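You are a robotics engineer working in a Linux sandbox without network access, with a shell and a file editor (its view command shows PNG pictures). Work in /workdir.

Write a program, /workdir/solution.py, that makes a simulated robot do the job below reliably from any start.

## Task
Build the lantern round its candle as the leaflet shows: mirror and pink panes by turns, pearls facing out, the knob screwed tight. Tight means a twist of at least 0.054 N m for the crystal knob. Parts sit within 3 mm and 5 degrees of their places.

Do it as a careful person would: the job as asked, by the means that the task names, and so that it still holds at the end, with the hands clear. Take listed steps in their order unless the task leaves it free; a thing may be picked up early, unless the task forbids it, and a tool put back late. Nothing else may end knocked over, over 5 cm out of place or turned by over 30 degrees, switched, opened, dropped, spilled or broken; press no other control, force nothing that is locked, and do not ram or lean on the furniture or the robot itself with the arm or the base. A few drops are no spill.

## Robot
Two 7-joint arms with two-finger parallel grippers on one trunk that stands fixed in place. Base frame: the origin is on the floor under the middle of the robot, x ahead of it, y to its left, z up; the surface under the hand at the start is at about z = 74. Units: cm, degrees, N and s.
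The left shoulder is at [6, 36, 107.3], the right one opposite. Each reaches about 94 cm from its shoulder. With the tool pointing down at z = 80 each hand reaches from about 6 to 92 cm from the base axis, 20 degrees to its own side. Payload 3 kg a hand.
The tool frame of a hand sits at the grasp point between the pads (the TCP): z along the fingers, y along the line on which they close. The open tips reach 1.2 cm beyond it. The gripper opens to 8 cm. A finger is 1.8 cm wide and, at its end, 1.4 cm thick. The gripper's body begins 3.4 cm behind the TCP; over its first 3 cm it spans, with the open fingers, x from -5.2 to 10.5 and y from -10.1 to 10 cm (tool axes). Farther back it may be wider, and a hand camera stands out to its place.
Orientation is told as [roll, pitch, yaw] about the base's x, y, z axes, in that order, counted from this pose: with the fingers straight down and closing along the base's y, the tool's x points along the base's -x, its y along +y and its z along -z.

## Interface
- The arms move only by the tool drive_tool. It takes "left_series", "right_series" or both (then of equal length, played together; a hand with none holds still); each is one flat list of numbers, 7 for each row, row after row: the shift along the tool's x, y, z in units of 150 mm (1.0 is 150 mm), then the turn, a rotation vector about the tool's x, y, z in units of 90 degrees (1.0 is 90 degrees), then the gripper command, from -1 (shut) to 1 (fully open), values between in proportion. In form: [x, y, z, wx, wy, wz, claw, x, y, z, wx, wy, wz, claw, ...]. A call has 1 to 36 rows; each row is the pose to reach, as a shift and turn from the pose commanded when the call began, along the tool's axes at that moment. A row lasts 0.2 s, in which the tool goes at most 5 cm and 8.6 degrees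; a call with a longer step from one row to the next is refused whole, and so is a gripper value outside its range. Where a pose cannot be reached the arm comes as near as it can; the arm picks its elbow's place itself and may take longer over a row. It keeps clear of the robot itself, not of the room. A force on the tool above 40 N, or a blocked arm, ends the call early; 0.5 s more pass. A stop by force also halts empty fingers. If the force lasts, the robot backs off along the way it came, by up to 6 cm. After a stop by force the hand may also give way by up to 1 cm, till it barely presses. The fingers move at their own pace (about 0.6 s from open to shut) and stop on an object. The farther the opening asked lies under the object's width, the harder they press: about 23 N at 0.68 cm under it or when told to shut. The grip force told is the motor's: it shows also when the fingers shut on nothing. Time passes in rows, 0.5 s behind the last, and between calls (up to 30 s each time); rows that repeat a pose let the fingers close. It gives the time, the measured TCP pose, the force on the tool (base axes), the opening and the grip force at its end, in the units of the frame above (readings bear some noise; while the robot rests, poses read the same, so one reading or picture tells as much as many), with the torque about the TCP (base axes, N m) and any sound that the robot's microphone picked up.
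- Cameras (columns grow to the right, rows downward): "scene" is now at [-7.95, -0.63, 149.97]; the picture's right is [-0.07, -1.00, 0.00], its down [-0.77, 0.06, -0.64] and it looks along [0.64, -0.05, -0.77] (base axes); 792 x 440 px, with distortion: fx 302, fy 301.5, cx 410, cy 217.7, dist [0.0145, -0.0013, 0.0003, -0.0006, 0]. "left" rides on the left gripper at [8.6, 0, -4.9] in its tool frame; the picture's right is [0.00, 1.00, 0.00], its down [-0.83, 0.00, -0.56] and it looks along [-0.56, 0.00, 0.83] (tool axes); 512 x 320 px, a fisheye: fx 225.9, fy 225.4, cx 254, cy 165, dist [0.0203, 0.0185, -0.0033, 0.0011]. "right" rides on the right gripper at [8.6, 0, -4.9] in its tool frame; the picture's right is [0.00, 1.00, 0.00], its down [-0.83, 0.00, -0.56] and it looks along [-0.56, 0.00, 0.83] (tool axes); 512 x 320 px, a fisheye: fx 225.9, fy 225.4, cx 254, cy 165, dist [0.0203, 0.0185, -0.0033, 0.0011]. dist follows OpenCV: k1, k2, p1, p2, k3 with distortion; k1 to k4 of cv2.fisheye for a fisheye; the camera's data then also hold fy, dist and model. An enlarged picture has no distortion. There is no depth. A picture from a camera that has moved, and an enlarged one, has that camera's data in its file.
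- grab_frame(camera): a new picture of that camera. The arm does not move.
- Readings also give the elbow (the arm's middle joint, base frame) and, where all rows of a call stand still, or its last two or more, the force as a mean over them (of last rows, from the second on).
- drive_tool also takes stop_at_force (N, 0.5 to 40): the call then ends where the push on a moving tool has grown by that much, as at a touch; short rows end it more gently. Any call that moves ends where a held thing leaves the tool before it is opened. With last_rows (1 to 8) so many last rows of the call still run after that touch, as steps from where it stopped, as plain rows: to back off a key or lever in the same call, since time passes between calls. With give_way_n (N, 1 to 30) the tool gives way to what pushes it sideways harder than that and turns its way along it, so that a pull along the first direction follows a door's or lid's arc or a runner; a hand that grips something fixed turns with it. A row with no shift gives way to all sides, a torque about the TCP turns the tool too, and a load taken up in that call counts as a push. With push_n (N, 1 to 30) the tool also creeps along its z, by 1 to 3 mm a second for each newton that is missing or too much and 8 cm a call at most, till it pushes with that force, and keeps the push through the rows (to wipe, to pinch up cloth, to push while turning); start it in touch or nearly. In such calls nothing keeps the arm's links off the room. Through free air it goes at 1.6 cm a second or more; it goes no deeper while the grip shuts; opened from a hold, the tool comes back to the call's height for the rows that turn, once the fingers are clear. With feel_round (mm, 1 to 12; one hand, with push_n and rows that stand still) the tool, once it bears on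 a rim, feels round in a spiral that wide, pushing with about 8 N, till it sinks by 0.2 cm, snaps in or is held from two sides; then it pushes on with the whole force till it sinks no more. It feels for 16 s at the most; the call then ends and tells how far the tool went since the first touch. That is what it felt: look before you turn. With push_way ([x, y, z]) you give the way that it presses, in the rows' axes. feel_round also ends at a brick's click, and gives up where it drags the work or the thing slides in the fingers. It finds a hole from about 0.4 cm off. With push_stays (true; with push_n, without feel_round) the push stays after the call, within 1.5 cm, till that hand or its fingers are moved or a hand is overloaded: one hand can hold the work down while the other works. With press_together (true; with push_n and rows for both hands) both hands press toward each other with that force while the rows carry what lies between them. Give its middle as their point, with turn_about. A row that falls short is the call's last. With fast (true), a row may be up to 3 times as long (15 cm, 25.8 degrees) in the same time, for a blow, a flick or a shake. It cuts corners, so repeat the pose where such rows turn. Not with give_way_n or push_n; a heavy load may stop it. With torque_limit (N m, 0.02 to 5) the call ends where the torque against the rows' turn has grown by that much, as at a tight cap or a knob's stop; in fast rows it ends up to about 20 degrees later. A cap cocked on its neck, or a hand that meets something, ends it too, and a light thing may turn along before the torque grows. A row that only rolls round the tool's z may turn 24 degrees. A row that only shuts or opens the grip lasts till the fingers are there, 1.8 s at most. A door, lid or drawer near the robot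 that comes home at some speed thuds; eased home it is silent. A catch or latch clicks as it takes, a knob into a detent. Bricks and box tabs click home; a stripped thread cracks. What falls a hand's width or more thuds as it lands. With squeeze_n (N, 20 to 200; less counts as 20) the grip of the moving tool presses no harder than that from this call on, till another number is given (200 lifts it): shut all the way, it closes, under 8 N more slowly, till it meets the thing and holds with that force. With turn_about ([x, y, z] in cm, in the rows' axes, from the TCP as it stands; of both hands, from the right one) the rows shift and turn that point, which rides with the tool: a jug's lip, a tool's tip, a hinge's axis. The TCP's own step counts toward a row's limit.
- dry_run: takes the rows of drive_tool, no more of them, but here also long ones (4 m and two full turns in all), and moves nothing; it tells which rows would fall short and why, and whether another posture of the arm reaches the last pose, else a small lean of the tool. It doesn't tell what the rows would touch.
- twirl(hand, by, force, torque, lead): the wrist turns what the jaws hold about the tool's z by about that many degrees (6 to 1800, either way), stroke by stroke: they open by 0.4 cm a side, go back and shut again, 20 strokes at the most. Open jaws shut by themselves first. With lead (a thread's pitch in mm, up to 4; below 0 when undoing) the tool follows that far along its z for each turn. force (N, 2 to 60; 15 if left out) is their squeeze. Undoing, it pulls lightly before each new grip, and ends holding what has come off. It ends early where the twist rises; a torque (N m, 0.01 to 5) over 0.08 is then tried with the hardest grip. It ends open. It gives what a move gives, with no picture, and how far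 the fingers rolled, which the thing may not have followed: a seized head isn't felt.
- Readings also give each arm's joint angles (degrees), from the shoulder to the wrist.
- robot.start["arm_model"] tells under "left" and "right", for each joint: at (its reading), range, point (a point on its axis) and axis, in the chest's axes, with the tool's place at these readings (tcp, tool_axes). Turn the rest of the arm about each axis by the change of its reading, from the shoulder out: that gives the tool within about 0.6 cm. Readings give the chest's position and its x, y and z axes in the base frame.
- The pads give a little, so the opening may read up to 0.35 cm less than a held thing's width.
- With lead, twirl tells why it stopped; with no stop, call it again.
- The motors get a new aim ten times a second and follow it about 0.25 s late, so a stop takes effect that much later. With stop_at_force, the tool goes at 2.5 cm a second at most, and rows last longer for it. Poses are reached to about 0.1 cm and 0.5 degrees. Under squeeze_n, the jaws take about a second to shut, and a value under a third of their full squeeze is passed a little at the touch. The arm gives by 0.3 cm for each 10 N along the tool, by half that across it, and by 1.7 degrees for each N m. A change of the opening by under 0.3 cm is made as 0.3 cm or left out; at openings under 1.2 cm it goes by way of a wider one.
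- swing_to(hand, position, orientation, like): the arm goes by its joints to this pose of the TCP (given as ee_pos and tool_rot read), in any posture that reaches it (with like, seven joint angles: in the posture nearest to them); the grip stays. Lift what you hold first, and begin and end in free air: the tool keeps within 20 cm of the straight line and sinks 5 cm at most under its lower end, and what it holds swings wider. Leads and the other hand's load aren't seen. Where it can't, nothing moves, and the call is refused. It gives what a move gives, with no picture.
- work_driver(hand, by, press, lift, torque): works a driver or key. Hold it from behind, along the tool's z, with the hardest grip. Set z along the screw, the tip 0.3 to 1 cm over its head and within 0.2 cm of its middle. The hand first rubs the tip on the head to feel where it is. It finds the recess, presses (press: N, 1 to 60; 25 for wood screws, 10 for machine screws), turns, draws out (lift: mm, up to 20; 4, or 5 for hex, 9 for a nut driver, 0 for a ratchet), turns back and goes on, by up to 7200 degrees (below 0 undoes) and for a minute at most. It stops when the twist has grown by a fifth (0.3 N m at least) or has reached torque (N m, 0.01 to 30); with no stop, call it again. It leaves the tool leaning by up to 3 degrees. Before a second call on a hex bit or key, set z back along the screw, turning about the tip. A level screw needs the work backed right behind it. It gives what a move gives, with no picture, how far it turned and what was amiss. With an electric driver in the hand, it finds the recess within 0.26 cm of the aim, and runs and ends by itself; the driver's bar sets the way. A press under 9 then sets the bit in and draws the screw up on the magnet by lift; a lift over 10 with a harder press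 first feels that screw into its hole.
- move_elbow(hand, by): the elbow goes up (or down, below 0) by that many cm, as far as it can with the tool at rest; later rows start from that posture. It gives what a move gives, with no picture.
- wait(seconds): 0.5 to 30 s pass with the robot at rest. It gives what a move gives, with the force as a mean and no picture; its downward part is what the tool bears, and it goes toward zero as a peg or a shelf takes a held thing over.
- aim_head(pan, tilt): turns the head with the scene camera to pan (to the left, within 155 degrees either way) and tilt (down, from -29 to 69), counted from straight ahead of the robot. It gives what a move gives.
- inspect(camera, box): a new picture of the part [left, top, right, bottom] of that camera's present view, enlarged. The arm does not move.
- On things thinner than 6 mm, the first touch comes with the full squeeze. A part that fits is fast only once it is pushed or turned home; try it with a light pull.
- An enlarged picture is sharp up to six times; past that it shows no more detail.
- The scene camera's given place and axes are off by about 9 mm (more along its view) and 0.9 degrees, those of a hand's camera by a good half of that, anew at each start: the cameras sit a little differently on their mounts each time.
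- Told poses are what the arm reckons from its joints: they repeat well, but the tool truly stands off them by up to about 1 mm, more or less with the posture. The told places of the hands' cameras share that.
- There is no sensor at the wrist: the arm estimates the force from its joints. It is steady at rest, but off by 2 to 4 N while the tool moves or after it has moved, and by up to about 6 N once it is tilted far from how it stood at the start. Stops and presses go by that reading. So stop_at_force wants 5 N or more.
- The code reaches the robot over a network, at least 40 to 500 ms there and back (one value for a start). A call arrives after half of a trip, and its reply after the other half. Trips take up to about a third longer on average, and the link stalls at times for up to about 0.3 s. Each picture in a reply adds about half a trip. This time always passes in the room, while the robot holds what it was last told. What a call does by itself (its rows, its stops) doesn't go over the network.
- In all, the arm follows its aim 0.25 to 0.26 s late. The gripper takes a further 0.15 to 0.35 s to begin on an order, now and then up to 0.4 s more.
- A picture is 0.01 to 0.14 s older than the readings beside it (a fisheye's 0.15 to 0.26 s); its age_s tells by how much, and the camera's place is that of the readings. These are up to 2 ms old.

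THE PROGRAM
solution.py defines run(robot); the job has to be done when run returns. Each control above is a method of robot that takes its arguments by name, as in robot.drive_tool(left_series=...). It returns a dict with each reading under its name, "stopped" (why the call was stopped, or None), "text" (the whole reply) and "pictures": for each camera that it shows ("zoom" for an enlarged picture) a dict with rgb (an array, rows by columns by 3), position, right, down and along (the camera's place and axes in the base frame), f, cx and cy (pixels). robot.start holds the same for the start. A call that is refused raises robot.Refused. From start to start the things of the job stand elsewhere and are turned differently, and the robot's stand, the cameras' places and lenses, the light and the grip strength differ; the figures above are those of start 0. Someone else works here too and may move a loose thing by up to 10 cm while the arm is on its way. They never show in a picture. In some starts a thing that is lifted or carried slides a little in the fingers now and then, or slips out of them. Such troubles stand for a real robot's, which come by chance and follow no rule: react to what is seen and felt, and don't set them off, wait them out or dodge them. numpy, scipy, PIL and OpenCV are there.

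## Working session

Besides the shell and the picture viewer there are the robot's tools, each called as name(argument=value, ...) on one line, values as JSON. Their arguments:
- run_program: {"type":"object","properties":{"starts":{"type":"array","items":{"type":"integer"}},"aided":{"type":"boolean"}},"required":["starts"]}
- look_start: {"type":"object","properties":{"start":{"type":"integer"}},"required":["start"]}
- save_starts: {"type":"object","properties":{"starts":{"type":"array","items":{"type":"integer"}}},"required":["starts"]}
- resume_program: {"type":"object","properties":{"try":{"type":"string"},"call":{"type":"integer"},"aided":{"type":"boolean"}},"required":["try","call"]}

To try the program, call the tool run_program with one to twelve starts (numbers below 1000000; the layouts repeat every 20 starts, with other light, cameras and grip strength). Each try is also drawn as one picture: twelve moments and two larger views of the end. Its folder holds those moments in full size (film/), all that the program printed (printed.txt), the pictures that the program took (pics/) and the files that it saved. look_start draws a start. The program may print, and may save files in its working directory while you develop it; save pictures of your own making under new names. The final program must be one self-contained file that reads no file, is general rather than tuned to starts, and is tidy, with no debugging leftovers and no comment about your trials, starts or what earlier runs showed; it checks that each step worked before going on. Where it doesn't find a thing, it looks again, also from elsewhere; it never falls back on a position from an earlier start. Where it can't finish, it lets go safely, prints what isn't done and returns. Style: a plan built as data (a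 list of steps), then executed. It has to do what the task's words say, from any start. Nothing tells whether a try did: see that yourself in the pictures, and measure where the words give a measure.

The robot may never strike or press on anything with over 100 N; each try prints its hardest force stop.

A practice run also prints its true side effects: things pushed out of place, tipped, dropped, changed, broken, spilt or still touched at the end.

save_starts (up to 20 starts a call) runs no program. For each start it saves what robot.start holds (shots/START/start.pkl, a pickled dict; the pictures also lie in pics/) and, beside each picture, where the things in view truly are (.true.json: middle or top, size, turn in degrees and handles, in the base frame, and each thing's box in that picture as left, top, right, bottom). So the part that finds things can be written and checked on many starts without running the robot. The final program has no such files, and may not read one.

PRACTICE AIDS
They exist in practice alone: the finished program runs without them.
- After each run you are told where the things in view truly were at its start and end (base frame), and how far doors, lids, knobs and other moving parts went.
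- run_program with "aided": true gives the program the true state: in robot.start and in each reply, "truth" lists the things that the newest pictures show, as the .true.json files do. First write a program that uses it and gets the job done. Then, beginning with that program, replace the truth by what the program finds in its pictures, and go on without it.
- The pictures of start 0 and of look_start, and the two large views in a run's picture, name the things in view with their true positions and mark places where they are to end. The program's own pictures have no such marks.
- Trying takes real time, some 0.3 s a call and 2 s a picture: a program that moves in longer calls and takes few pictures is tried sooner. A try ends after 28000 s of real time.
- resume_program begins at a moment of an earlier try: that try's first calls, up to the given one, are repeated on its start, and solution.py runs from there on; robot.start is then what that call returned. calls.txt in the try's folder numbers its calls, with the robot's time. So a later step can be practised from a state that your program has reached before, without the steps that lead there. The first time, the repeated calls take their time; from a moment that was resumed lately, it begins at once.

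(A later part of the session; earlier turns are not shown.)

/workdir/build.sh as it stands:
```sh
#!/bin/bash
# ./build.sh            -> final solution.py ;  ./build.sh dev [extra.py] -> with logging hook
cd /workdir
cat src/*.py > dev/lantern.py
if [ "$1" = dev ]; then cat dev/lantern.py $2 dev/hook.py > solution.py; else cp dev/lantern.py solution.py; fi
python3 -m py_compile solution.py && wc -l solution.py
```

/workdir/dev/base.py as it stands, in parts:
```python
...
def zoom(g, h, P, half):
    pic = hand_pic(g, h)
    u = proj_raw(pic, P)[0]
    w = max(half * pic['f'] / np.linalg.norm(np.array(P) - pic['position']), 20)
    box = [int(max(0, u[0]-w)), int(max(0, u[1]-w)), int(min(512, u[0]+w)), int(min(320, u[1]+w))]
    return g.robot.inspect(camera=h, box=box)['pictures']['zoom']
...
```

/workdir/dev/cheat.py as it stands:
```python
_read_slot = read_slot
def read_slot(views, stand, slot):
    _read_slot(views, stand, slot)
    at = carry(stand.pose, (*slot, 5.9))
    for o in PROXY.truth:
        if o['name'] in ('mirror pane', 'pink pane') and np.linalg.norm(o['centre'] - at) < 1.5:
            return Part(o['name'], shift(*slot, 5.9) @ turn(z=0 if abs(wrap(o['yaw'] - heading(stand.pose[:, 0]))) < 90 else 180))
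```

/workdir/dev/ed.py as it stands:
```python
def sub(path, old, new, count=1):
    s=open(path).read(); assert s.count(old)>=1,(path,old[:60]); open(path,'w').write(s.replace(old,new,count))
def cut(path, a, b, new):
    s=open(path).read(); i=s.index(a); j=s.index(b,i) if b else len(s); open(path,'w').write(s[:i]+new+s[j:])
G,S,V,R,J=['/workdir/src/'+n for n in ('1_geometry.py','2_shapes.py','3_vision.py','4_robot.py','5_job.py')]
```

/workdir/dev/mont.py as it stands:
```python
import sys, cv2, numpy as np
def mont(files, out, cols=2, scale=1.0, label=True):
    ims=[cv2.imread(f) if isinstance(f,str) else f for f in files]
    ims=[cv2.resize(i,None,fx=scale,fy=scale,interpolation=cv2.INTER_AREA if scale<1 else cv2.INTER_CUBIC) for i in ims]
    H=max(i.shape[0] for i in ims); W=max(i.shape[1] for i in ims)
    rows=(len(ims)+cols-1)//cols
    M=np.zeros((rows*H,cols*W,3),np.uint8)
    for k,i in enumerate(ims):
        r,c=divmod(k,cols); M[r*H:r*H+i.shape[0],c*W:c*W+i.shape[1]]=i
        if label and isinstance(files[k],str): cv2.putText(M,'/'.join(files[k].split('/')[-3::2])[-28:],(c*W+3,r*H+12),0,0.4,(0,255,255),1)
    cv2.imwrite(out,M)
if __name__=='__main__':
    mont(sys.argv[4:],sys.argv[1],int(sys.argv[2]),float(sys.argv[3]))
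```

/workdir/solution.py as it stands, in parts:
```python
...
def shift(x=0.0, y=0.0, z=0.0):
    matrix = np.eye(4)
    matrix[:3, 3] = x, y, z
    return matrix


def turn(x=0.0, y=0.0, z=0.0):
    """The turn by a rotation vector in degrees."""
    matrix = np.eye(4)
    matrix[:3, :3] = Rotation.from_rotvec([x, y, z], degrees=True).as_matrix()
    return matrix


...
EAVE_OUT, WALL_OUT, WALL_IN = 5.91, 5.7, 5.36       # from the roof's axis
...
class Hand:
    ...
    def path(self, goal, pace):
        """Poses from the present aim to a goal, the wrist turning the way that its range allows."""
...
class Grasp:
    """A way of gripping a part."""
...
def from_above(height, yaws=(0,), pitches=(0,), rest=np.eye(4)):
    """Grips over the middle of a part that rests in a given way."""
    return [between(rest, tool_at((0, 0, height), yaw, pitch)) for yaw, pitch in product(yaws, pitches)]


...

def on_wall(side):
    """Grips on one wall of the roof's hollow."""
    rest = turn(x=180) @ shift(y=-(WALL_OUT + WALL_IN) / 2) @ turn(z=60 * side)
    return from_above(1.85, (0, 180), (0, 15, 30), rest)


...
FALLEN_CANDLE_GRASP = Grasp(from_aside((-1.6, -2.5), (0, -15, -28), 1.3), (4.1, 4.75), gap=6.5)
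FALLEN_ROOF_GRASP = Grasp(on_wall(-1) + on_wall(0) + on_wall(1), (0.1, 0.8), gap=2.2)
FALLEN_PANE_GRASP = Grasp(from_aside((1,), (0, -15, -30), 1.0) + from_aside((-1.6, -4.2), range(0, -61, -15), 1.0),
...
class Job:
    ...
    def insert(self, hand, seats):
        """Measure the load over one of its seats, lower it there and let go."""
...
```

```bash
cd /workdir && python3 - <<'EOF'
import sys; sys.path.insert(0,'dev')
from ed import *
sub(J,'''def on_wall(side):
    """Grips on one wall of the roof's hollow."""
    rest = turn(x=180) @ shift(y=-(WALL_OUT + WALL_IN) / 2) @ turn(z=60 * side)
    return from_above(1.85, (0, 180), (0, 15, 30), rest)
''','''def on_upper_walls(height, pitches):
    """Grips on the three upper walls of a roof that lies on its back."""
    rests = [turn(x=180) @ shift(y=-(WALL_OUT + WALL_IN) / 2) @ turn(z=yaw) for yaw in (-60, 0, 60)]
    return [tool for rest in rests for tool in from_above(height, (0, 180), pitches, rest)]
''')
sub(J,"Grasp(on_wall(-1) + on_wall(0) + on_wall(1), (0.1, 0.8), gap=2.2)","Grasp(on_upper_walls(1.85, (15, 30)), (0.1, 0.8), gap=2.2)")
EOF
cat dev/trace.py dev/cheat.py > /tmp/x.py; ./build.sh dev /tmp/x.py; for k in 3 6; do (timeout 500 python3 dev/mock.py $k > /tmp/mock$k.log 2>&1; grep -E "Not done|Done: take|Trace|Error" /tmp/mock$k/out.txt /tmp/mock$k.log) & done; wait
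./build.sh; awk 'length>120' solution.py | wc -l; python3 -m pyflakes solution.py 2>&1 | head; diff old/solution_033.py solution.py; cp solution.py old/solution_039.py; cp -r src old/src_039
```

```text
1835 solution.py
/tmp/mock6/out.txt:Done: take the hands away
/tmp/mock3/out.txt:Done: take the hands away
1744 solution.py
0
python3.13: No module named pyflakes
161a162,163
> EAVE_OUT, WALL_OUT, WALL_IN = 5.91, 5.7, 5.36       # from the roof's axis
> CEILING = -0.2          # of the roof's hollow
341c343
<     eaves, foot, top = hexagon(5.91, 0), hexagon(BOSS_WIDTH / 2, BOSS_FOOT), hexagon(BOSS_WIDTH / 2, BOSS_TOP)
---
>     eaves, foot, top = hexagon(EAVE_OUT, 0), hexagon(BOSS_WIDTH / 2, BOSS_FOOT), hexagon(BOSS_WIDTH / 2, BOSS_TOP)
355a358,371
> def fallen_roof_shape():
>     """The roof on its back, resting on its boss and on one of its eaves; its +y wall is uppermost."""
>     slope = np.arctan2(BOSS_TOP, EAVE_OUT - BOSS_WIDTH / 2)
>     rests = [shift(z=EAVE_OUT * np.sin(slope) + 0.4 * MAT) @ turn(z=yaw) @ turn(x=180 - np.degrees(slope))
>              for yaw in range(0, 360, 8)]
>     shape = Shape(6.9, -EAVE, STUD_TOP, rests, (0.8, 11, 5))
>     rim, ceiling, eaves = hexagon(WALL_OUT, -EAVE), hexagon(WALL_IN, CEILING), hexagon(EAVE_OUT, 0)
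>     for corners, spacing in ((rim, 0.45), (ceiling, 0.9), (eaves, 0.45), (hexagon(BOSS_WIDTH / 2, BOSS_TOP), 0.45)):
>         shape.loop(corners, spacing)
>     shape.solids = [prism([rim[k], rim[k - 1], ceiling[k - 1], ceiling[k]], 0.3 - EAVE, CEILING) for k in range(6)]
>     shape.solids += [prism(eaves, CEILING, 0), prism(hexagon(BOSS_WIDTH / 2, 0), 0, BOSS_TOP)]
>     return shape
> 
> 
377c393
<     "pearls": pane_shape(outline=False), "fallen candle": candle_shape(fallen=True),
---
>     "pearls": pane_shape(outline=False), "fallen candle": candle_shape(fallen=True), "fallen roof": fallen_roof_shape(),
787a804,808
> def drawn_up(tool, distance):
>     """The tool moved off its grip, as steeply upward as the faces of its pads allow."""
>     return shift(*distance * unit(Z - tool[2, 1] * tool[:3, 1])) @ tool
> 
> 
985c1006,1007
<           "pink pane": 0.5, "fallen candle": 0.62, "fallen mirror pane": 0.65, "fallen pink pane": 0.65}
---
>           "pink pane": 0.5, "fallen candle": 0.62, "fallen roof": 0.65, "fallen mirror pane": 0.65,
>           "fallen pink pane": 0.65}
1032a1055,1060
> def on_upper_walls(height, pitches):
>     """Grips on the three upper walls of a roof that lies on its back."""
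>     rests = [turn(x=180) @ shift(y=-(WALL_OUT + WALL_IN) / 2) @ turn(z=yaw) for yaw in (-60, 0, 60)]
>     return [tool for rest in rests for tool in from_above(height, (0, 180), pitches, rest)]
> 
> 
1037a1066
> FALLEN_ROOF_GRASP = Grasp(on_upper_walls(1.85, (15, 30)), (0.1, 0.8), gap=2.2)
1076c1105
<         self.clearing = None    # the place that the candle has left free
---
>         self.clearing = None    # the place that the candle, and later the roof, has left free
1279c1308
<             hand.move(shift(z=4.5) @ guide.pose @ tool, rest=1)
---
>             hand.move(drawn_up(guide.pose @ tool, 4.5), rest=1)
1289c1318
<         hand.move(shift(z=3.5) @ guide.pose @ tool, pace=1)
---
>         hand.move(drawn_up(guide.pose @ tool, 3.5), pace=1)
1332c1361,1362
<         views = [self.look(hand, held.hull(2.5)) for hand in self.hands]
---
>         watchers = [taker] if held.kind == "roof" else self.hands       # of the roof, the giver sees only the hollow
>         views = [self.look(hand, held.hull(2.5)) for hand in watchers]
1549a1580,1586
>         def fetch(goals):
>             roof = self.find("roof")
>             if roof.kind == "fallen roof":
>                 return self.take([roof], [FALLEN_ROOF_GRASP])
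>             self.clearing = roof.place - EAVE * Z
>             return self.take([roof], [ROOF_GRASP], goals)
> 
1551c1588
<         self.build_in("roof", seats, lambda goals: self.take([self.find("roof")], [ROOF_GRASP], goals))
---
>         self.build_in("roof", seats, fetch)
```

run_program(starts=[194,195,196,197,198,199,200,201,202,203,204,205])

```text
start 194: the program ran to its end; ended at 948 s after 482 calls; force stops 0; side effects: none; picture: runs/039_start194/film.png
truly, at the start (base frame, cm): lantern frame middle [67.8, -8.8, 79.0], turned 12.0 degrees; pillar candle middle [56.7, -29.8, 79.3], turned -81.0 degrees; mirror pane middle [69.6, 23.1, 79.9], turned -92.0 degrees; pink pane middle [69.3, 15.1, 79.9], turned -92.0 degrees; mirror pane middle [63.7, 23.3, 79.9], turned -92.0 degrees; pink pane middle [63.3, 15.3, 79.9], turned -92.0 degrees; mirror pane middle [57.7, 23.6, 79.9], turned -92.0 degrees; pink pane middle [57.3, 15.6, 79.9], turned -92.0 degrees; lantern roof middle [70.3, -35.3, 78.8], turned 174.0 degrees; crystal knob middle [58.1, -38.7, 76.8], turned -81.0 degrees; pane stand middle [63.7, 19.3, 75.3], turned -92.0 degrees; roof stand middle [64.7, -32.6, 74.9], turned -81.0 degrees
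truly, at the end (base frame, cm): lantern frame middle [67.8, -8.9, 79.0], turned 10.0 degrees; pillar candle middle [67.8, -8.9, 79.5], turned -56.0 degrees; mirror pane middle [71.6, -5.6, 80.5], turned 131.0 degrees; pink pane middle [66.9, -3.9, 80.5], turned -170.0 degrees; mirror pane middle [68.7, -13.8, 80.5], turned 10.0 degrees; pink pane middle [64.0, -12.1, 80.5], turned -50.0 degrees; mirror pane middle [63.1, -7.2, 80.5], turned -110.0 degrees; pink pane middle [72.5, -10.5, 80.5], turned 71.0 degrees; lantern roof middle [67.8, -8.9, 87.0], turned -168.0 degrees; crystal knob middle [67.8, -8.9, 91.9], turned -51.0 degrees; roof stand middle [64.7, -32.6, 74.9], turned -81.0 degrees
Done: look the table over
Done: measure how the right camera sits
Done: measure how the left camera sits
  stand the candle in the ring: the candle is no longer where it was
Done: stand the candle in the ring
Done: slide a mirror pane into side 1
Done: slide a mirror pane into side 5
Done: slide a mirror pane into side 3
Done: slide a pink pane into side 0
Done: slide a pink pane into side 2
Done: slide a pink pane into side 4
  put the roof on: the right hand did not get to [ 70. -35.  98.]: stopped in row 4 (right hand): the held thing left the tool; the commanded pose is now the measured one
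  the roof is not held as it should be
Done: put the roof on
Done: set the knob on the stud
Done: screw the knob tight
Done: take the hands away

start 195: the program ran to its end; ended at 915 s after 485 calls; force stops 0; side effects: none; picture: runs/039_start195/film.png
truly, at the start (base frame, cm): lantern frame middle [50.4, -3.0, 79.0], turned -57.0 degrees; pillar candle middle [43.9, -21.5, 79.3], turned -84.0 degrees; mirror pane middle [56.6, 24.1, 79.9], turned -115.0 degrees; pink pane middle [53.3, 16.8, 79.9], turned -115.0 degrees; mirror pane middle [51.1, 26.6, 79.9], turned -115.0 degrees; pink pane middle [47.8, 19.3, 79.9], turned -115.0 degrees; mirror pane middle [45.7, 29.1, 79.9], turned -115.0 degrees; pink pane middle [42.3, 21.8, 79.9], turned -115.0 degrees; lantern roof middle [55.7, -30.0, 78.8], turned -99.0 degrees; crystal knob middle [44.3, -32.4, 76.2], turned 73.0 degrees; pane stand middle [49.6, 22.9, 75.3], turned -115.0 degrees; roof stand middle [50.8, -29.2, 74.9], turned -99.0 degrees; lantern leaflet middle [80.0, 30.1, 87.3], turned -85.0 degrees
truly, at the end (base frame, cm): lantern frame middle [50.5, -3.0, 79.0], turned -60.0 degrees; pillar candle middle [50.5, -3.1, 79.5], turned -84.0 degrees; mirror pane middle [54.8, -0.5, 80.5], turned 120.0 degrees; pink pane middle [54.8, -5.5, 80.5], turned 60.0 degrees; mirror pane middle [50.5, -8.1, 80.5], turned 0.0 degrees; pink pane middle [50.6, 2.0, 80.5], turned 180.0 degrees; mirror pane middle [46.2, -0.5, 80.5], turned -120.0 degrees; pink pane middle [46.2, -5.5, 80.5], turned -60.0 degrees; lantern roof middle [50.5, -3.0, 87.0], turned -119.0 degrees; crystal knob middle [50.5, -3.0, 91.9], turned 103.0 degrees; roof stand middle [50.8, -29.2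, 74.9], turned -99.0 degrees; pane stand middle [49.6, 22.9, 75.3], turned -115.0 degrees
Done: look the table over
Done: measure how the right camera sits
Done: measure how the left camera sits
Done: stand the candle in the ring
Done: slide a mirror pane into side 1
Done: slide a mirror pane into side 5
Done: slide a mirror pane into side 3
Done: slide a pink pane into side 0
Done: slide a pink pane into side 2
Done: slide a pink pane into side 4
Done: put the roof on
Done: set the knob on the stud
Done: screw the knob tight
Done: take the hands away

start 196: the program ran to its end; ended at 839 s after 440 calls; force stops 0; side effects: none; picture: runs/039_start196/film.png
truly, at the start (base frame, cm): lantern frame middle [72.4, -2.7, 79.0], turned -17.0 degrees; pillar candle middle [55.8, -25.2, 79.3], turned -86.0 degrees; mirror pane middle [68.5, 24.1, 79.9], turned -95.0 degrees; pink pane middle [67.7, 16.1, 79.9], turned -95.0 degrees; mirror pane middle [62.5, 24.6, 79.9], turned -95.0 degrees; pink pane middle [61.8, 16.7, 79.9], turned -95.0 degrees; mirror pane middle [56.6, 25.2, 79.9], turned -95.0 degrees; pink pane middle [55.8, 17.2, 79.9], turned -95.0 degrees; lantern roof middle [68.4, -31.3, 78.8], turned 31.0 degrees; crystal knob middle [56.4, -34.2, 76.8], turned -86.0 degrees; pane stand middle [62.3, 20.6, 75.3], turned -95.0 degrees; roof stand middle [63.6, -28.7, 74.9], turned -86.0 degrees
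truly, at the end (base frame, cm): lantern frame middle [72.4, -2.6, 79.0], turned -21.0 degrees; pillar candle middle [72.4, -2.7, 79.5], turned -107.0 degrees; mirror pane middle [77.3, -1.8, 80.5], turned 99.0 degrees; pink pane middle [74.2, 2.0, 80.5], turned 159.0 degrees; mirror pane middle [70.6, -7.4, 80.5], turned -21.0 degrees; pink pane middle [75.6, -6.5, 80.5], turned 39.0 degrees; mirror pane middle [69.2, 1.3, 80.5], turned -140.0 degrees; pink pane middle [67.4, -3.5, 80.5], turned -81.0 degrees; lantern roof middle [72.4, -2.6, 87.0], turned 40.0 degrees; crystal knob middle [72.4, -2.6, 91.9], turned -60.0 degrees
Done: look the table over
Done: measure how the right camera sits
Done: measure how the left camera sits
Done: stand the candle in the ring
Done: slide a mirror pane into side 1
Done: slide a mirror pane into side 5
Done: slide a mirror pane into side 3
Done: slide a pink pane into side 0
Done: slide a pink pane into side 2
Done: slide a pink pane into side 4
Done: put the roof on
Done: set the knob on the stud
Done: screw the knob tight
Done: take the hands away

start 197: the program ran to its end; ended at 1098 s after 510 calls; force stops 0; side effects: none; picture: runs/039_start197/film.png
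truly, at the start (base frame, cm): lantern frame middle [55.2, -3.4, 79.0], turned -174.0 degrees; pillar candle middle [47.2, -25.0, 79.3], turned -82.0 degrees; mirror pane middle [60.4, 22.3, 79.9], turned -104.0 degrees; pink pane middle [58.5, 14.5, 79.9], turned -104.0 degrees; mirror pane middle [54.6, 23.7, 79.9], turned -104.0 degrees; pink pane middle [52.6, 15.9, 79.9], turned -104.0 degrees; mirror pane middle [48.7, 25.2, 79.9], turned -104.0 degrees; pink pane middle [46.8, 17.4, 79.9], turned -104.0 degrees; lantern roof middle [62.6, -19.0, 78.6], turned 105.0 degrees; crystal knob middle [50.8, -32.4, 76.2], turned -177.0 degrees; pane stand middle [53.8, 19.8, 75.3], turned -104.0 degrees; roof stand middle [55.2, -27.9, 74.9], turned -82.0 degrees; lantern leaflet middle [85.3, 31.1, 87.3], turned -105.0 degrees
truly, at the end (base frame, cm): lantern frame middle [55.1, -3.4, 79.0], turned 179.0 degrees; pillar candle middle [55.2, -3.4, 79.5], turned -82.0 degrees; mirror pane middle [59.5, -0.9, 80.5], turned 119.0 degrees; pink pane middle [59.5, -5.9, 80.5], turned 59.0 degrees; mirror pane middle [55.1, -8.4, 80.5], turned 0.0 degrees; pink pane middle [55.2, 1.6, 80.5], turned 180.0 degrees; mirror pane middle [50.8, -0.8, 80.5], turned -121.0 degrees; pink pane middle [50.8, -5.9, 80.5], turned -61.0 degrees; lantern roof middle [55.1, -3.4, 87.0], turned 60.0 degrees; crystal knob middle [55.1, -3.4, 91.9], turned 55.0 degrees; roof stand middle [55.2, -28.0, 74.9], turned -82.0 degrees
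Done: look the table over
Done: measure how the right camera sits
Done: measure how the left camera sits
Done: stand the candle in the ring
Done: slide a mirror pane into side 1
Done: slide a mirror pane into side 5
Done: slide a mirror pane into side 3
Done: slide a pink pane into side 0
Done: slide a pink pane into side 2
Done: slide a pink pane into side 4
Done: put the roof on
Done: set the knob on the stud
Done: screw the knob tight
Done: take the hands away

start 198: the program ran to its end; ended at 1031 s after 534 calls; force stops 0; side effects: none; picture: runs/039_start198/film.png
truly, at the start (base frame, cm): lantern frame middle [61.7, -2.4, 79.0], turned 68.0 degrees; pillar candle middle [50.5, -22.1, 79.3], turned -80.0 degrees; mirror pane middle [63.3, 26.0, 79.9], turned -96.0 degrees; pink pane middle [62.5, 18.1, 79.9], turned -96.0 degrees; mirror pane middle [57.3, 26.6, 79.9], turned -96.0 degrees; pink pane middle [56.5, 18.7, 79.9], turned -96.0 degrees; mirror pane middle [51.3, 27.2, 79.9], turned -96.0 degrees; pink pane middle [50.5, 19.2, 79.9], turned -96.0 degrees; lantern roof middle [66.7, -27.9, 78.8], turned -108.0 degrees; crystal knob middle [53.7, -31.3, 76.2], turned -142.0 degrees; pane stand middle [57.1, 22.6, 75.3], turned -96.0 degrees; roof stand middle [58.6, -24.8, 74.9], turned -80.0 degrees; lantern leaflet middle [88.7, 26.3, 87.3], turned -93.0 degrees
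truly, at the end (base frame, cm): lantern frame middle [61.7, -2.4, 79.0], turned 67.0 degrees; pillar candle middle [61.7, -2.5, 79.5], turned -74.0 degrees; mirror pane middle [65.6, 0.6, 80.5], turned 127.0 degrees; pink pane middle [66.3, -4.4, 80.5], turned 67.0 degrees; mirror pane middle [62.3, -7.4, 80.5], turned 7.0 degrees; pink pane middle [61.1, 2.6, 80.5], turned -173.0 degrees; mirror pane middle [57.1, -0.5, 80.5], turned -113.0 degrees; pink pane middle [57.7, -5.4, 80.5], turned -53.0 degrees; lantern roof middle [61.7, -2.4, 87.0], turned -112.0 degrees; crystal knob middle [61.7, -2.4, 91.9], turned 50.0 degrees
Done: look the table over
Done: measure how the right camera sits
Done: measure how the left camera sits
Done: stand the candle in the ring
Done: slide a mirror pane into side 1
Done: slide a mirror pane into side 5
Done: slide a mirror pane into side 3
Done: slide a pink pane into side 0
Done: slide a pink pane into side 2
Done: slide a pink pane into side 4
Done: put the roof on
Done: set the knob on the stud
Done: screw the knob tight
Done: take the hands away

start 199: the program ran to its end; ended at 1081 s after 554 calls; force stops 0; side effects: none; picture: runs/039_start199/film.png
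truly, at the start (base frame, cm): lantern frame middle [65.2, 7.9, 79.0], turned -48.0 degrees; pillar candle middle [53.4, -20.5, 79.3], turned 172.0 degrees; mirror pane middle [65.3, 33.7, 79.9], turned -78.0 degrees; pink pane middle [66.9, 25.9, 79.9], turned -78.0 degrees; mirror pane middle [59.4, 32.5, 79.9], turned -78.0 degrees; pink pane middle [61.0, 24.7, 79.9], turned -78.0 degrees; mirror pane middle [53.5, 31.3, 79.9], turned -78.0 degrees; pink pane middle [55.1, 23.5, 79.9], turned -78.0 degrees; lantern roof middle [68.3, -17.0, 78.7], turned 90.0 degrees; crystal knob middle [52.7, -27.8, 76.2], turned -88.0 degrees; pane stand middle [60.4, 28.6, 75.3], turned -78.0 degrees; roof stand middle [60.2, -24.0, 74.9], turned -75.0 degrees
truly, at the end (base frame, cm): lantern frame middle [65.2, 7.9, 79.0], turned -48.0 degrees; pillar candle middle [65.2, 8.0, 79.5], turned -175.0 degrees; mirror pane middle [68.9, 11.3, 80.5], turned 132.0 degrees; pink pane middle [70.0, 6.5, 80.5], turned 73.0 degrees; mirror pane middle [66.3, 3.1, 80.5], turned 13.0 degrees; pink pane middle [64.2, 12.8, 80.5], turned -168.0 degrees; mirror pane middle [60.4, 9.5, 80.5], turned -108.0 degrees; pink pane middle [61.5, 4.5, 80.5], turned -48.0 degrees; lantern roof middle [65.2, 7.9, 87.0], turned 74.0 degrees; crystal knob middle [65.2, 7.9, 91.9], turned 80.0 degrees; pane stand middle [60.3, 28.6, 75.3], turned -78.0 degrees
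Done: look the table over
Done: measure how the right camera sits
Done: measure how the left camera sits
  stand the candle in the ring: the candle is not held as it should be
Done: stand the candle in the ring
Done: slide a mirror pane into side 1
Done: slide a mirror pane into side 5
Done: slide a mirror pane into side 3
Done: slide a pink pane into side 0
Done: slide a pink pane into side 2
Done: slide a pink pane into side 4
Done: put the roof on
Done: set the knob on the stud
Done: screw the knob tight
Done: take the hands away

start 200: the program ran to its end; ended at 927 s after 496 calls; force stops 0; side effects: none; picture: runs/039_start200/film.png
truly, at the start (base frame, cm): lantern frame middle [57.9, -9.0, 79.0], turned -22.0 degrees; pillar candle middle [43.4, -28.9, 79.3], turned -86.0 degrees; mirror pane middle [53.5, 18.3, 79.9], turned -112.0 degrees; pink pane middle [50.5, 10.9, 79.9], turned -112.0 degrees; mirror pane middle [48.0, 20.6, 79.9], turned -112.0 degrees; pink pane middle [44.9, 13.2, 79.9], turned -112.0 degrees; mirror pane middle [42.4, 22.9, 79.9], turned -112.0 degrees; pink pane middle [39.4, 15.5, 79.9], turned -112.0 degrees; lantern roof middle [57.1, -26.7, 78.8], turned -14.0 degrees; crystal knob middle [43.5, -40.8, 76.2], turned 44.0 degrees; roof stand middle [51.2, -32.3, 74.9], turned -86.0 degrees; pane stand middle [46.6, 16.8, 75.3], turned -112.0 degrees; lantern leaflet middle [85.4, 15.9, 87.3], turned -77.0 degrees
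truly, at the end (base frame, cm): lantern frame middle [57.9, -9.1, 79.0], turned -22.0 degrees; mirror pane middle [62.8, -8.4, 80.5], turned 97.0 degrees; pink pane middle [60.9, -13.1, 80.5], turned 38.0 degrees; mirror pane middle [56.0, -13.7, 80.5], turned -22.0 degrees; pink pane middle [59.8, -4.5, 80.5], turned 158.0 degrees; mirror pane middle [54.9, -5.1, 80.5], turned -142.0 degrees; pink pane middle [52.9, -9.7, 80.5], turned -82.0 degrees; lantern roof middle [57.9, -9.1, 87.0], turned 38.0 degrees; crystal knob middle [57.9, -9.1, 91.9], turned 82.0 degrees; roof stand middle [51.2, -32.4, 74.9], turned -86.0 degrees
Done: look the table over
Done: measure how the right camera sits
Done: measure how the left camera sits
Done: stand the candle in the ring
Done: slide a mirror pane into side 1
Done: slide a mirror pane into side 5
Done: slide a mirror pane into side 3
Done: slide a pink pane into side 0
Done: slide a pink pane into side 2
Done: slide a pink pane into side 4
Done: put the roof on
Done: set the knob on the stud
Done: screw the knob tight
Done: take the hands away

start 201: the program ran to its end; ended at 1061 s after 519 calls; force stops 0; side effects: none; picture: runs/039_start201/film.png
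truly, at the start (base frame, cm): lantern frame middle [61.2, -2.4, 79.0], turned 3.0 degrees; pillar candle middle [50.3, -23.0, 79.3], turned -91.0 degrees; mirror pane middle [60.1, 21.5, 79.9], turned -95.0 degrees; pink pane middle [59.4, 13.5, 79.9], turned -95.0 degrees; mirror pane middle [54.1, 22.0, 79.9], turned -95.0 degrees; pink pane middle [53.4, 14.0, 79.9], turned -95.0 degrees; mirror pane middle [48.1, 22.5, 79.9], turned -95.0 degrees; pink pane middle [47.4, 14.5, 79.9], turned -95.0 degrees; lantern roof middle [61.2, -20.5, 78.8], turned -96.0 degrees; crystal knob middle [48.8, -32.4, 76.2], turned -64.0 degrees; roof stand middle [57.8, -27.1, 74.9], turned -91.0 degrees; pane stand middle [53.9, 18.0, 75.3], turned -95.0 degrees
truly, at the end (base frame, cm): lantern frame middle [61.3, -2.5, 79.0], turned -1.0 degrees; pillar candle middle [61.3, -2.5, 79.5], turned -73.0 degrees; mirror pane middle [65.7, 0.0, 80.5], turned 119.0 degrees; pink pane middle [65.6, -5.1, 80.5], turned 59.0 degrees; mirror pane middle [61.3, -7.5, 80.5], turned 0.0 degrees; pink pane middle [61.3, 2.5, 80.5], turned 179.0 degrees; mirror pane middle [57.0, 0.0, 80.5], turned -120.0 degrees; pink pane middle [56.9, -5.0, 80.5], turned -61.0 degrees; lantern roof middle [61.3, -2.5, 87.0], turned -120.0 degrees; crystal knob middle [61.3, -2.5, 91.9], turned 60.0 degrees; roof stand middle [57.8, -27.1, 74.9], turned -91.0 degrees
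Done: look the table over
Done: measure how the right camera sits
Done: measure how the left camera sits
  stand the candle in the ring: the candle is no longer where it was
Done: stand the candle in the ring
Done: slide a mirror pane into side 1
Done: slide a mirror pane into side 5
Done: slide a mirror pane into side 3
Done: slide a pink pane into side 0
Done: slide a pink pane into side 2
Done: slide a pink pane into side 4
Done: put the roof on
Done: set the knob on the stud
Done: screw the knob tight
Done: take the hands away

start 202: the program ran to its end; ended at 1068 s after 556 calls; force stops 0; side effects: none; picture: runs/039_start202/film.png
truly, at the start (base frame, cm): lantern frame middle [48.9, -9.6, 79.0], turned 160.0 degrees; pillar candle middle [43.1, -39.5, 79.3], turned -74.0 degrees; mirror pane middle [51.8, 15.6, 79.9], turned -92.0 degrees; pink pane middle [51.5, 7.6, 79.9], turned -92.0 degrees; mirror pane middle [45.8, 15.9, 79.9], turned -92.0 degrees; pink pane middle [45.5, 7.9, 79.9], turned -92.0 degrees; mirror pane middle [39.8, 16.1, 79.9], turned -92.0 degrees; pink pane middle [39.6, 8.1, 79.9], turned -92.0 degrees; lantern roof middle [56.9, -35.9, 78.8], turned 2.0 degrees; crystal knob middle [46.8, -44.5, 76.2], turned -163.0 degrees; roof stand middle [51.4, -41.3, 74.9], turned -74.0 degrees; pane stand middle [45.9, 11.9, 75.3], turned -92.0 degrees; lantern leaflet middle [84.7, 12.5, 87.3], turned -100.0 degrees
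truly, at the end (base frame, cm): lantern frame middle [48.9, -9.6, 79.0], turned 160.0 degrees; mirror pane middle [53.8, -8.7, 80.5], turned 100.0 degrees; pink pane middle [52.1, -13.5, 80.5], turned 40.0 degrees; mirror pane middle [47.2, -14.3, 80.5], turned -20.0 degrees; pink pane middle [50.6, -4.9, 80.5], turned 160.0 degrees; mirror pane middle [45.6, -5.8, 80.5], turned -140.0 degrees; pink pane middle [43.9, -10.5, 80.5], turned -80.0 degrees; lantern roof middle [48.8, -9.6, 87.0], turned 41.0 degrees; crystal knob middle [48.8, -9.6, 91.9], turned 78.0 degrees; roof stand middle [51.4, -41.3, 74.9], turned -74.0 degrees
Done: look the table over
Done: measure how the right camera sits
Done: measure how the left camera sits
Done: stand the candle in the ring
Done: slide a mirror pane into side 1
Done: slide a mirror pane into side 5
Done: slide a mirror pane into side 3
Done: slide a pink pane into side 0
Done: slide a pink pane into side 2
Done: slide a pink pane into side 4
Done: put the roof on
  set the knob on the stud: the knob is no longer where it was
Done: set the knob on the stud
Done: screw the knob tight
Done: take the hands away

start 203: the program ran to its end; ended at 1080 s after 500 calls; force stops 0; side effects: none; picture: runs/039_start203/film.png
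truly, at the start (base frame, cm): lantern frame middle [59.0, 2.7, 79.0], turned -115.0 degrees; pillar candle middle [52.8, -19.4, 79.3], turned -7.0 degrees; mirror pane middle [62.9, 32.5, 79.9], turned -78.0 degrees; pink pane middle [64.5, 24.7, 79.9], turned -78.0 degrees; mirror pane middle [57.0, 31.3, 79.9], turned -78.0 degrees; pink pane middle [58.7, 23.5, 79.9], turned -78.0 degrees; mirror pane middle [51.1, 30.0, 79.9], turned -78.0 degrees; pink pane middle [52.8, 22.2, 79.9], turned -78.0 degrees; lantern roof middle [65.3, -18.7, 78.8], turned -29.0 degrees; crystal knob middle [48.7, -28.1, 76.2], turned -45.0 degrees; pane stand middle [58.0, 27.4, 75.3], turned -78.0 degrees; roof stand middle [57.8, -22.6, 74.9], turned -92.0 degrees
truly, at the end (base frame, cm): lantern frame middle [59.0, 2.7, 79.0], turned -115.0 degrees; pillar candle middle [59.1, 2.8, 79.5], turned -2.0 degrees; mirror pane middle [63.1, 5.6, 80.5], turned 125.0 degrees; pink pane middle [63.5, 0.7, 80.5], turned 65.0 degrees; mirror pane middle [59.5, -2.2, 80.5], turned 5.0 degrees; pink pane middle [58.6, 7.7, 80.5], turned -174.0 degrees; mirror pane middle [54.5, 4.9, 80.5], turned -115.0 degrees; pink pane middle [55.0, -0.2, 80.5], turned -55.0 degrees; lantern roof middle [59.0, 2.7, 87.0], turned -54.0 degrees; crystal knob middle [59.0, 2.7, 91.9], turned 95.0 degrees; pane stand middle [58.0, 27.4, 75.3], turned -78.0 degrees
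Done: look the table over
Done: measure how the right camera sits
Done: measure how the left camera sits
Done: stand the candle in the ring
Done: slide a mirror pane into side 1
Done: slide a mirror pane into side 5
Done: slide a mirror pane into side 3
Done: slide a pink pane into side 0
Done: slide a pink pane into side 2
Done: slide a pink pane into side 4
Done: put the roof on
Done: set the knob on the stud
Done: screw the knob tight
Done: take the hands away

start 204: the program ran to its end; ended at 1005 s after 503 calls; force stops 0; side effects: none; picture: runs/039_start204/film.png
truly, at the start (base frame, cm): lantern frame middle [48.7, 1.1, 79.0], turned 96.0 degrees; pillar candle middle [44.3, -23.8, 79.3], turned 17.0 degrees; mirror pane middle [52.9, 26.9, 79.9], turned -72.0 degrees; pink pane middle [55.3, 19.2, 79.9], turned -72.0 degrees; mirror pane middle [47.2, 25.1, 79.9], turned -72.0 degrees; pink pane middle [49.6, 17.4, 79.9], turned -72.0 degrees; mirror pane middle [41.5, 23.2, 79.9], turned -72.0 degrees; pink pane middle [43.9, 15.6, 79.9], turned -72.0 degrees; lantern roof middle [58.3, -17.4, 78.5], turned 35.0 degrees; crystal knob middle [41.6, -33.7, 76.2], turned -33.0 degrees; lantern leaflet middle [78.6, 30.7, 87.3], turned -88.0 degrees; pane stand middle [48.6, 21.3, 75.3], turned -72.0 degrees; roof stand middle [49.5, -27.0, 74.9], turned -90.0 degrees
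truly, at the end (base frame, cm): lantern frame middle [48.6, 1.0, 79.0], turned 93.0 degrees; mirror pane middle [53.6, 1.3, 80.5], turned 93.0 degrees; pink pane middle [51.3, -3.2, 80.5], turned 33.0 degrees; mirror pane middle [46.3, -3.5, 80.5], turned -27.0 degrees; pink pane middle [50.9, 5.4, 80.5], turned 153.0 degrees; mirror pane middle [45.9, 5.2, 80.5], turned -147.0 degrees; pink pane middle [43.6, 0.8, 80.5], turned -87.0 degrees; lantern roof middle [48.6, 1.0, 87.0], turned 34.0 degrees; crystal knob middle [48.6, 1.0, 91.9], turned 91.0 degrees; roof stand middle [49.5, -27.0, 74.9], turned -90.0 degrees; pane stand middle [48.6, 21.3, 75.3], turned -72.0 degrees
Done: look the table over
Done: measure how the right camera sits
Done: measure how the left camera sits
Done: stand the candle in the ring
Done: slide a mirror pane into side 1
Done: slide a mirror pane into side 5
Done: slide a mirror pane into side 3
Done: slide a pink pane into side 0
Done: slide a pink pane into side 2
Done: slide a pink pane into side 4
Done: put the roof on
Done: set the knob on the stud
Done: screw the knob tight
Done: take the hands away

start 205: the program ran to its end; ended at 775 s after 436 calls; force stops 0; side effects: none; picture: runs/039_start205/film.png
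truly, at the start (base frame, cm): lantern frame middle [58.9, -2.7, 79.0], turned 177.0 degrees; pillar candle middle [52.6, -21.2, 79.3], turned -117.0 degrees; mirror pane middle [60.3, 28.4, 79.9], turned -63.0 degrees; pink pane middle [63.9, 21.3, 79.9], turned -63.0 degrees; mirror pane middle [54.9, 25.7, 79.9], turned -63.0 degrees; pink pane middle [58.6, 18.6, 79.9], turned -63.0 degrees; mirror pane middle [49.6, 23.0, 79.9], turned -63.0 degrees; pink pane middle [53.2, 15.8, 79.9], turned -63.0 degrees; lantern roof middle [68.0, -23.8, 78.7], turned 3.0 degrees; crystal knob middle [50.6, -31.9, 76.8], turned -98.0 degrees; pane stand middle [56.9, 22.2, 75.3], turned -63.0 degrees; roof stand middle [58.7, -28.0, 74.9], turned -98.0 degrees; lantern leaflet middle [93.9, 25.7, 87.3], turned -94.0 degrees
truly, at the end (base frame, cm): lantern frame middle [58.8, -2.7, 79.0], turned 174.0 degrees; pillar candle middle [58.8, -2.8, 79.5], turned -122.0 degrees; mirror pane middle [63.3, -0.6, 80.5], turned 115.0 degrees; pink pane middle [62.9, -5.6, 80.5], turned 54.0 degrees; mirror pane middle [58.3, -7.7, 80.5], turned -6.0 degrees; pink pane middle [59.3, 2.3, 80.5], turned 175.0 degrees; mirror pane middle [54.7, 0.2, 80.5], turned -125.0 degrees; pink pane middle [54.2, -4.8, 80.5], turned -65.0 degrees; lantern roof middle [58.8, -2.7, 87.0], turned -64.0 degrees; crystal knob middle [58.8, -2.7, 91.9], turned -56.0 degrees; roof stand middle [58.7, -28.0, 74.9], turned -98.0 degrees
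Done: look the table over
Done: measure how the right camera sits
Done: measure how the left camera sits
Done: stand the candle in the ring
Done: slide a mirror pane into side 1
Done: slide a mirror pane into side 5
Done: slide a mirror pane into side 3
Done: slide a pink pane into side 0
Done: slide a pink pane into side 2
Done: slide a pink pane into side 4
Done: put the roof on
Done: set the knob on the stud
Done: screw the knob tight
Done: take the hands away
```

```bash
cd /workdir; python3 - <<'EOF'
import numpy as np
E={194:((67.8,-8.9,10),[(71.6,-5.6,131),(66.9,-3.9,-170),(68.7,-13.8,10),(64.0,-12.1,-50),(63.1,-7.2,-110),(72.5,-10.5,71)]),
195:((50.5,-3.0,-60),[(54.8,-.5,120),(54.8,-5.5,60),(50.5,-8.1,0),(50.6,2.0,180),(46.2,-.5,-120),(46.2,-5.5,-60)]),
196:((72.4,-2.6,-21),[(77.3,-1.8,99),(74.2,2.0,159),(70.6,-7.4,-21),(75.6,-6.5,39),(69.2,1.3,-140),(67.4,-3.5,-81)]),
197:((55.1,-3.4,179),[(59.5,-.9,119),(59.5,-5.9,59),(55.1,-8.4,0),(55.2,1.6,180),(50.8,-.8,-121),(50.8,-5.9,-61)]),
198:((61.7,-2.4,67),[(65.6,.6,127),(66.3,-4.4,67),(62.3,-7.4,7),(61.1,2.6,-173),(57.1,-.5,-113),(57.7,-5.4,-53)]),
199:((65.2,7.9,-48),[(68.9,11.3,132),(70.0,6.5,73),(66.3,3.1,13),(64.2,12.8,-168),(60.4,9.5,-108),(61.5,4.5,-48)]),
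200:((57.9,-9.1,-22),[(62.8,-8.4,97),(60.9,-13.1,38),(56.0,-13.7,-22),(59.8,-4.5,158),(54.9,-5.1,-142),(52.9,-9.7,-82)]),
201:((61.3,-2.5,-1),[(65.7,0,119),(65.6,-5.1,59),(61.3,-7.5,0),(61.3,2.5,179),(57.0,0,-120),(56.9,-5.0,-61)]),
202:((48.9,-9.6,160),[(53.8,-8.7,100),(52.1,-13.5,40),(47.2,-14.3,-20),(50.6,-4.9,160),(45.6,-5.8,-140),(43.9,-10.5,-80)]),
203:((59.0,2.7,-115),[(63.1,5.6,125),(63.5,.7,65),(59.5,-2.2,5),(58.6,7.7,-174),(54.5,4.9,-115),(55.0,-.2,-55)]),
204:((48.6,1.0,93),[(53.6,1.3,93),(51.3,-3.2,33),(46.3,-3.5,-27),(50.9,5.4,153),(45.9,5.2,-147),(43.6,.8,-87)]),
205:((58.8,-2.7,174),[(63.3,-.6,115),(62.9,-5.6,54),(58.3,-7.7,-6),(59.3,2.3,175),(54.7,.2,-125),(54.2,-4.8,-65)])}
for k,(f,P) in E.items():
    P=np.array(P); d=P[:,:2]-f[:2]; r=np.hypot(*d.T); h=np.degrees(np.arctan2(d[:,1],d[:,0])); out=(P[:,2]-h-90+180)%360-180
    o=np.argsort(h)%2
    print(k,'radius %.2f..%.2f'%(r.min(),r.max()),'worst yaw off outward %.1f'%abs(out).max(),'alternating',(o[1:]!=o[:-1]).all())
EOF
python3 - <<'EOF'
import glob,re,sys
sys.path.insert(0,'/workdir/dev')
from mont import mont
for s in (200,202,204,194,199):
    print(s,[p.split('/')[-1][:-9] for p in sorted(glob.glob(f'/workdir/runs/039_start{s}/pics/*zoom.png'))][18:40], len(glob.glob(f'/workdir/runs/039_start{s}/pics/*zoom.png')))
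EOF
cmp solution.py old/solution_039.py && cmp solution.py runs/039_start205/solution.py && echo SAME
```

```text
194 radius 4.96..5.08 worst yaw off outward 0.4 alternating True
195 radius 4.97..5.10 worst yaw off outward 1.1 alternating True
196 radius 4.94..5.13 worst yaw off outward 1.2 alternating True
197 radius 4.97..5.06 worst yaw off outward 1.4 alternating True
198 radius 4.92..5.04 worst yaw off outward 0.6 alternating True
199 radius 4.92..5.06 worst yaw off outward 0.7 alternating True
200 radius 4.95..5.04 worst yaw off outward 1.2 alternating True
201 radius 4.97..5.06 worst yaw off outward 1.0 alternating True
202 radius 4.98..5.08 worst yaw off outward 1.0 alternating True
203 radius 4.92..5.02 worst yaw off outward 1.4 alternating True
204 radius 4.96..5.05 worst yaw off outward 0.7 alternating True
205 radius 4.97..5.06 worst yaw off outward 0.7 alternating True
200 ['077', '081', '085', '089', '103', '105', '107', '116', '118', '120', '126', '130', '134', '137', '141', '144', '148', '154', '164', '166', '168', '176'] 125
202 ['078', '082', '086', '090', '103', '105', '107', '115', '117', '120', '126', '129', '133', '136', '140', '143', '148', '154', '165', '167', '170', '178'] 136
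204 ['084', '087', '091', '096', '108', '111', '113', '122', '125', '127', '133', '136', '140', '143', '147', '151', '155', '162', '173', '175', '177', '186'] 125
194 ['076', '080', '084', '088', '096', '099', '103', '106', '111', '123', '125', '127', '136', '138', '141', '147', '150', '154', '157', '160', '165', '168'] 121
199 ['078', '084', '087', '092', '104', '108', '111', '115', '119', '131', '133', '136', '145', '147', '149', '155', '160', '163', '167', '170', '173', '177'] 135
SAME
```

View /workdir/runs/039_start194/film.png

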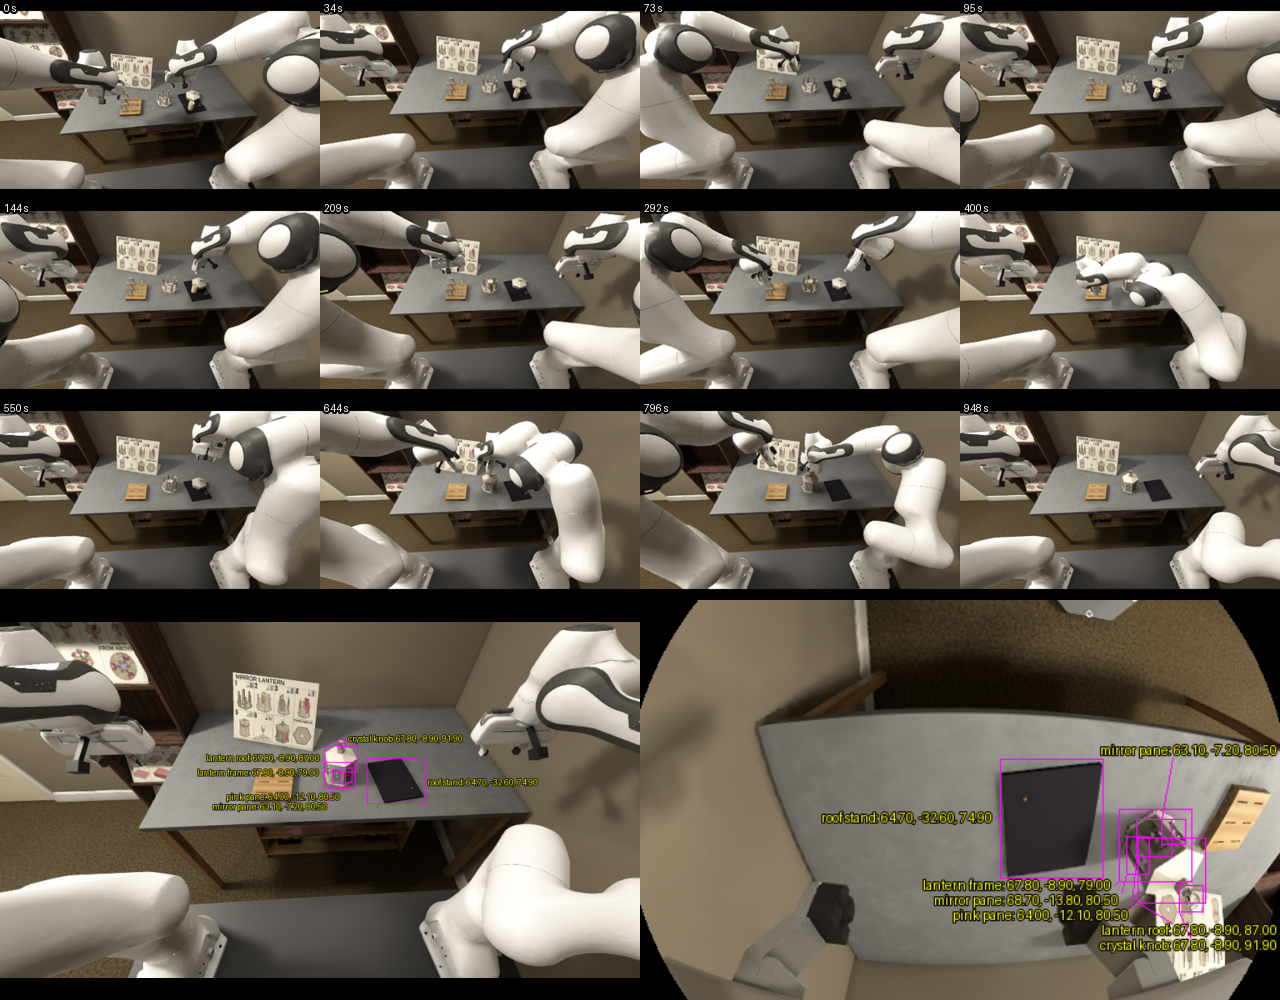

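```bash
cd /workdir && python3 - <<'EOF'
import glob,sys,json,numpy as np
sys.path.insert(0,'dev')
from mont import mont
files=[]
for s in (200,202,204):
    z=sorted(glob.glob(f'runs/039_start{s}/pics/*zoom.png')); files+= [z[78],z[79],z[-1]]
files+=[f'runs/039_start199/pics/{n}_zoom.png' for n in ('087','092','104')]
z=[p for p in sorted(glob.glob('runs/039_start194/pics/*zoom.png'))]; print([p[-12:-9] for p in z[80:98]]); files+=z[86:89]
mont(files,'m.png',3,0.62)
EOF
sed -n 88,104p runs/039_start199/calls.txt
```

```text
['367', '369', '375', '378', '381', '384', '389', '400', '403', '407', '410', '415', '424', '426', '428', '437', '439', '441']
88 146.7 s wait
89 146.9 s inspect
90 150.4 s drive_tool
91 151.6 s wait
92 151.8 s inspect
93 154.0 s drive_tool
94 155.7 s drive_tool
95 157.0 s wait
96 157.2 s inspect
97 158.6 s drive_tool
98 161.7 s drive_tool
99 163.5 s drive_tool
100 164.6 s drive_tool
101 166.1 s drive_tool
102 168.5 s drive_tool
103 169.6 s drive_tool
104 172.8 s drive_tool
```

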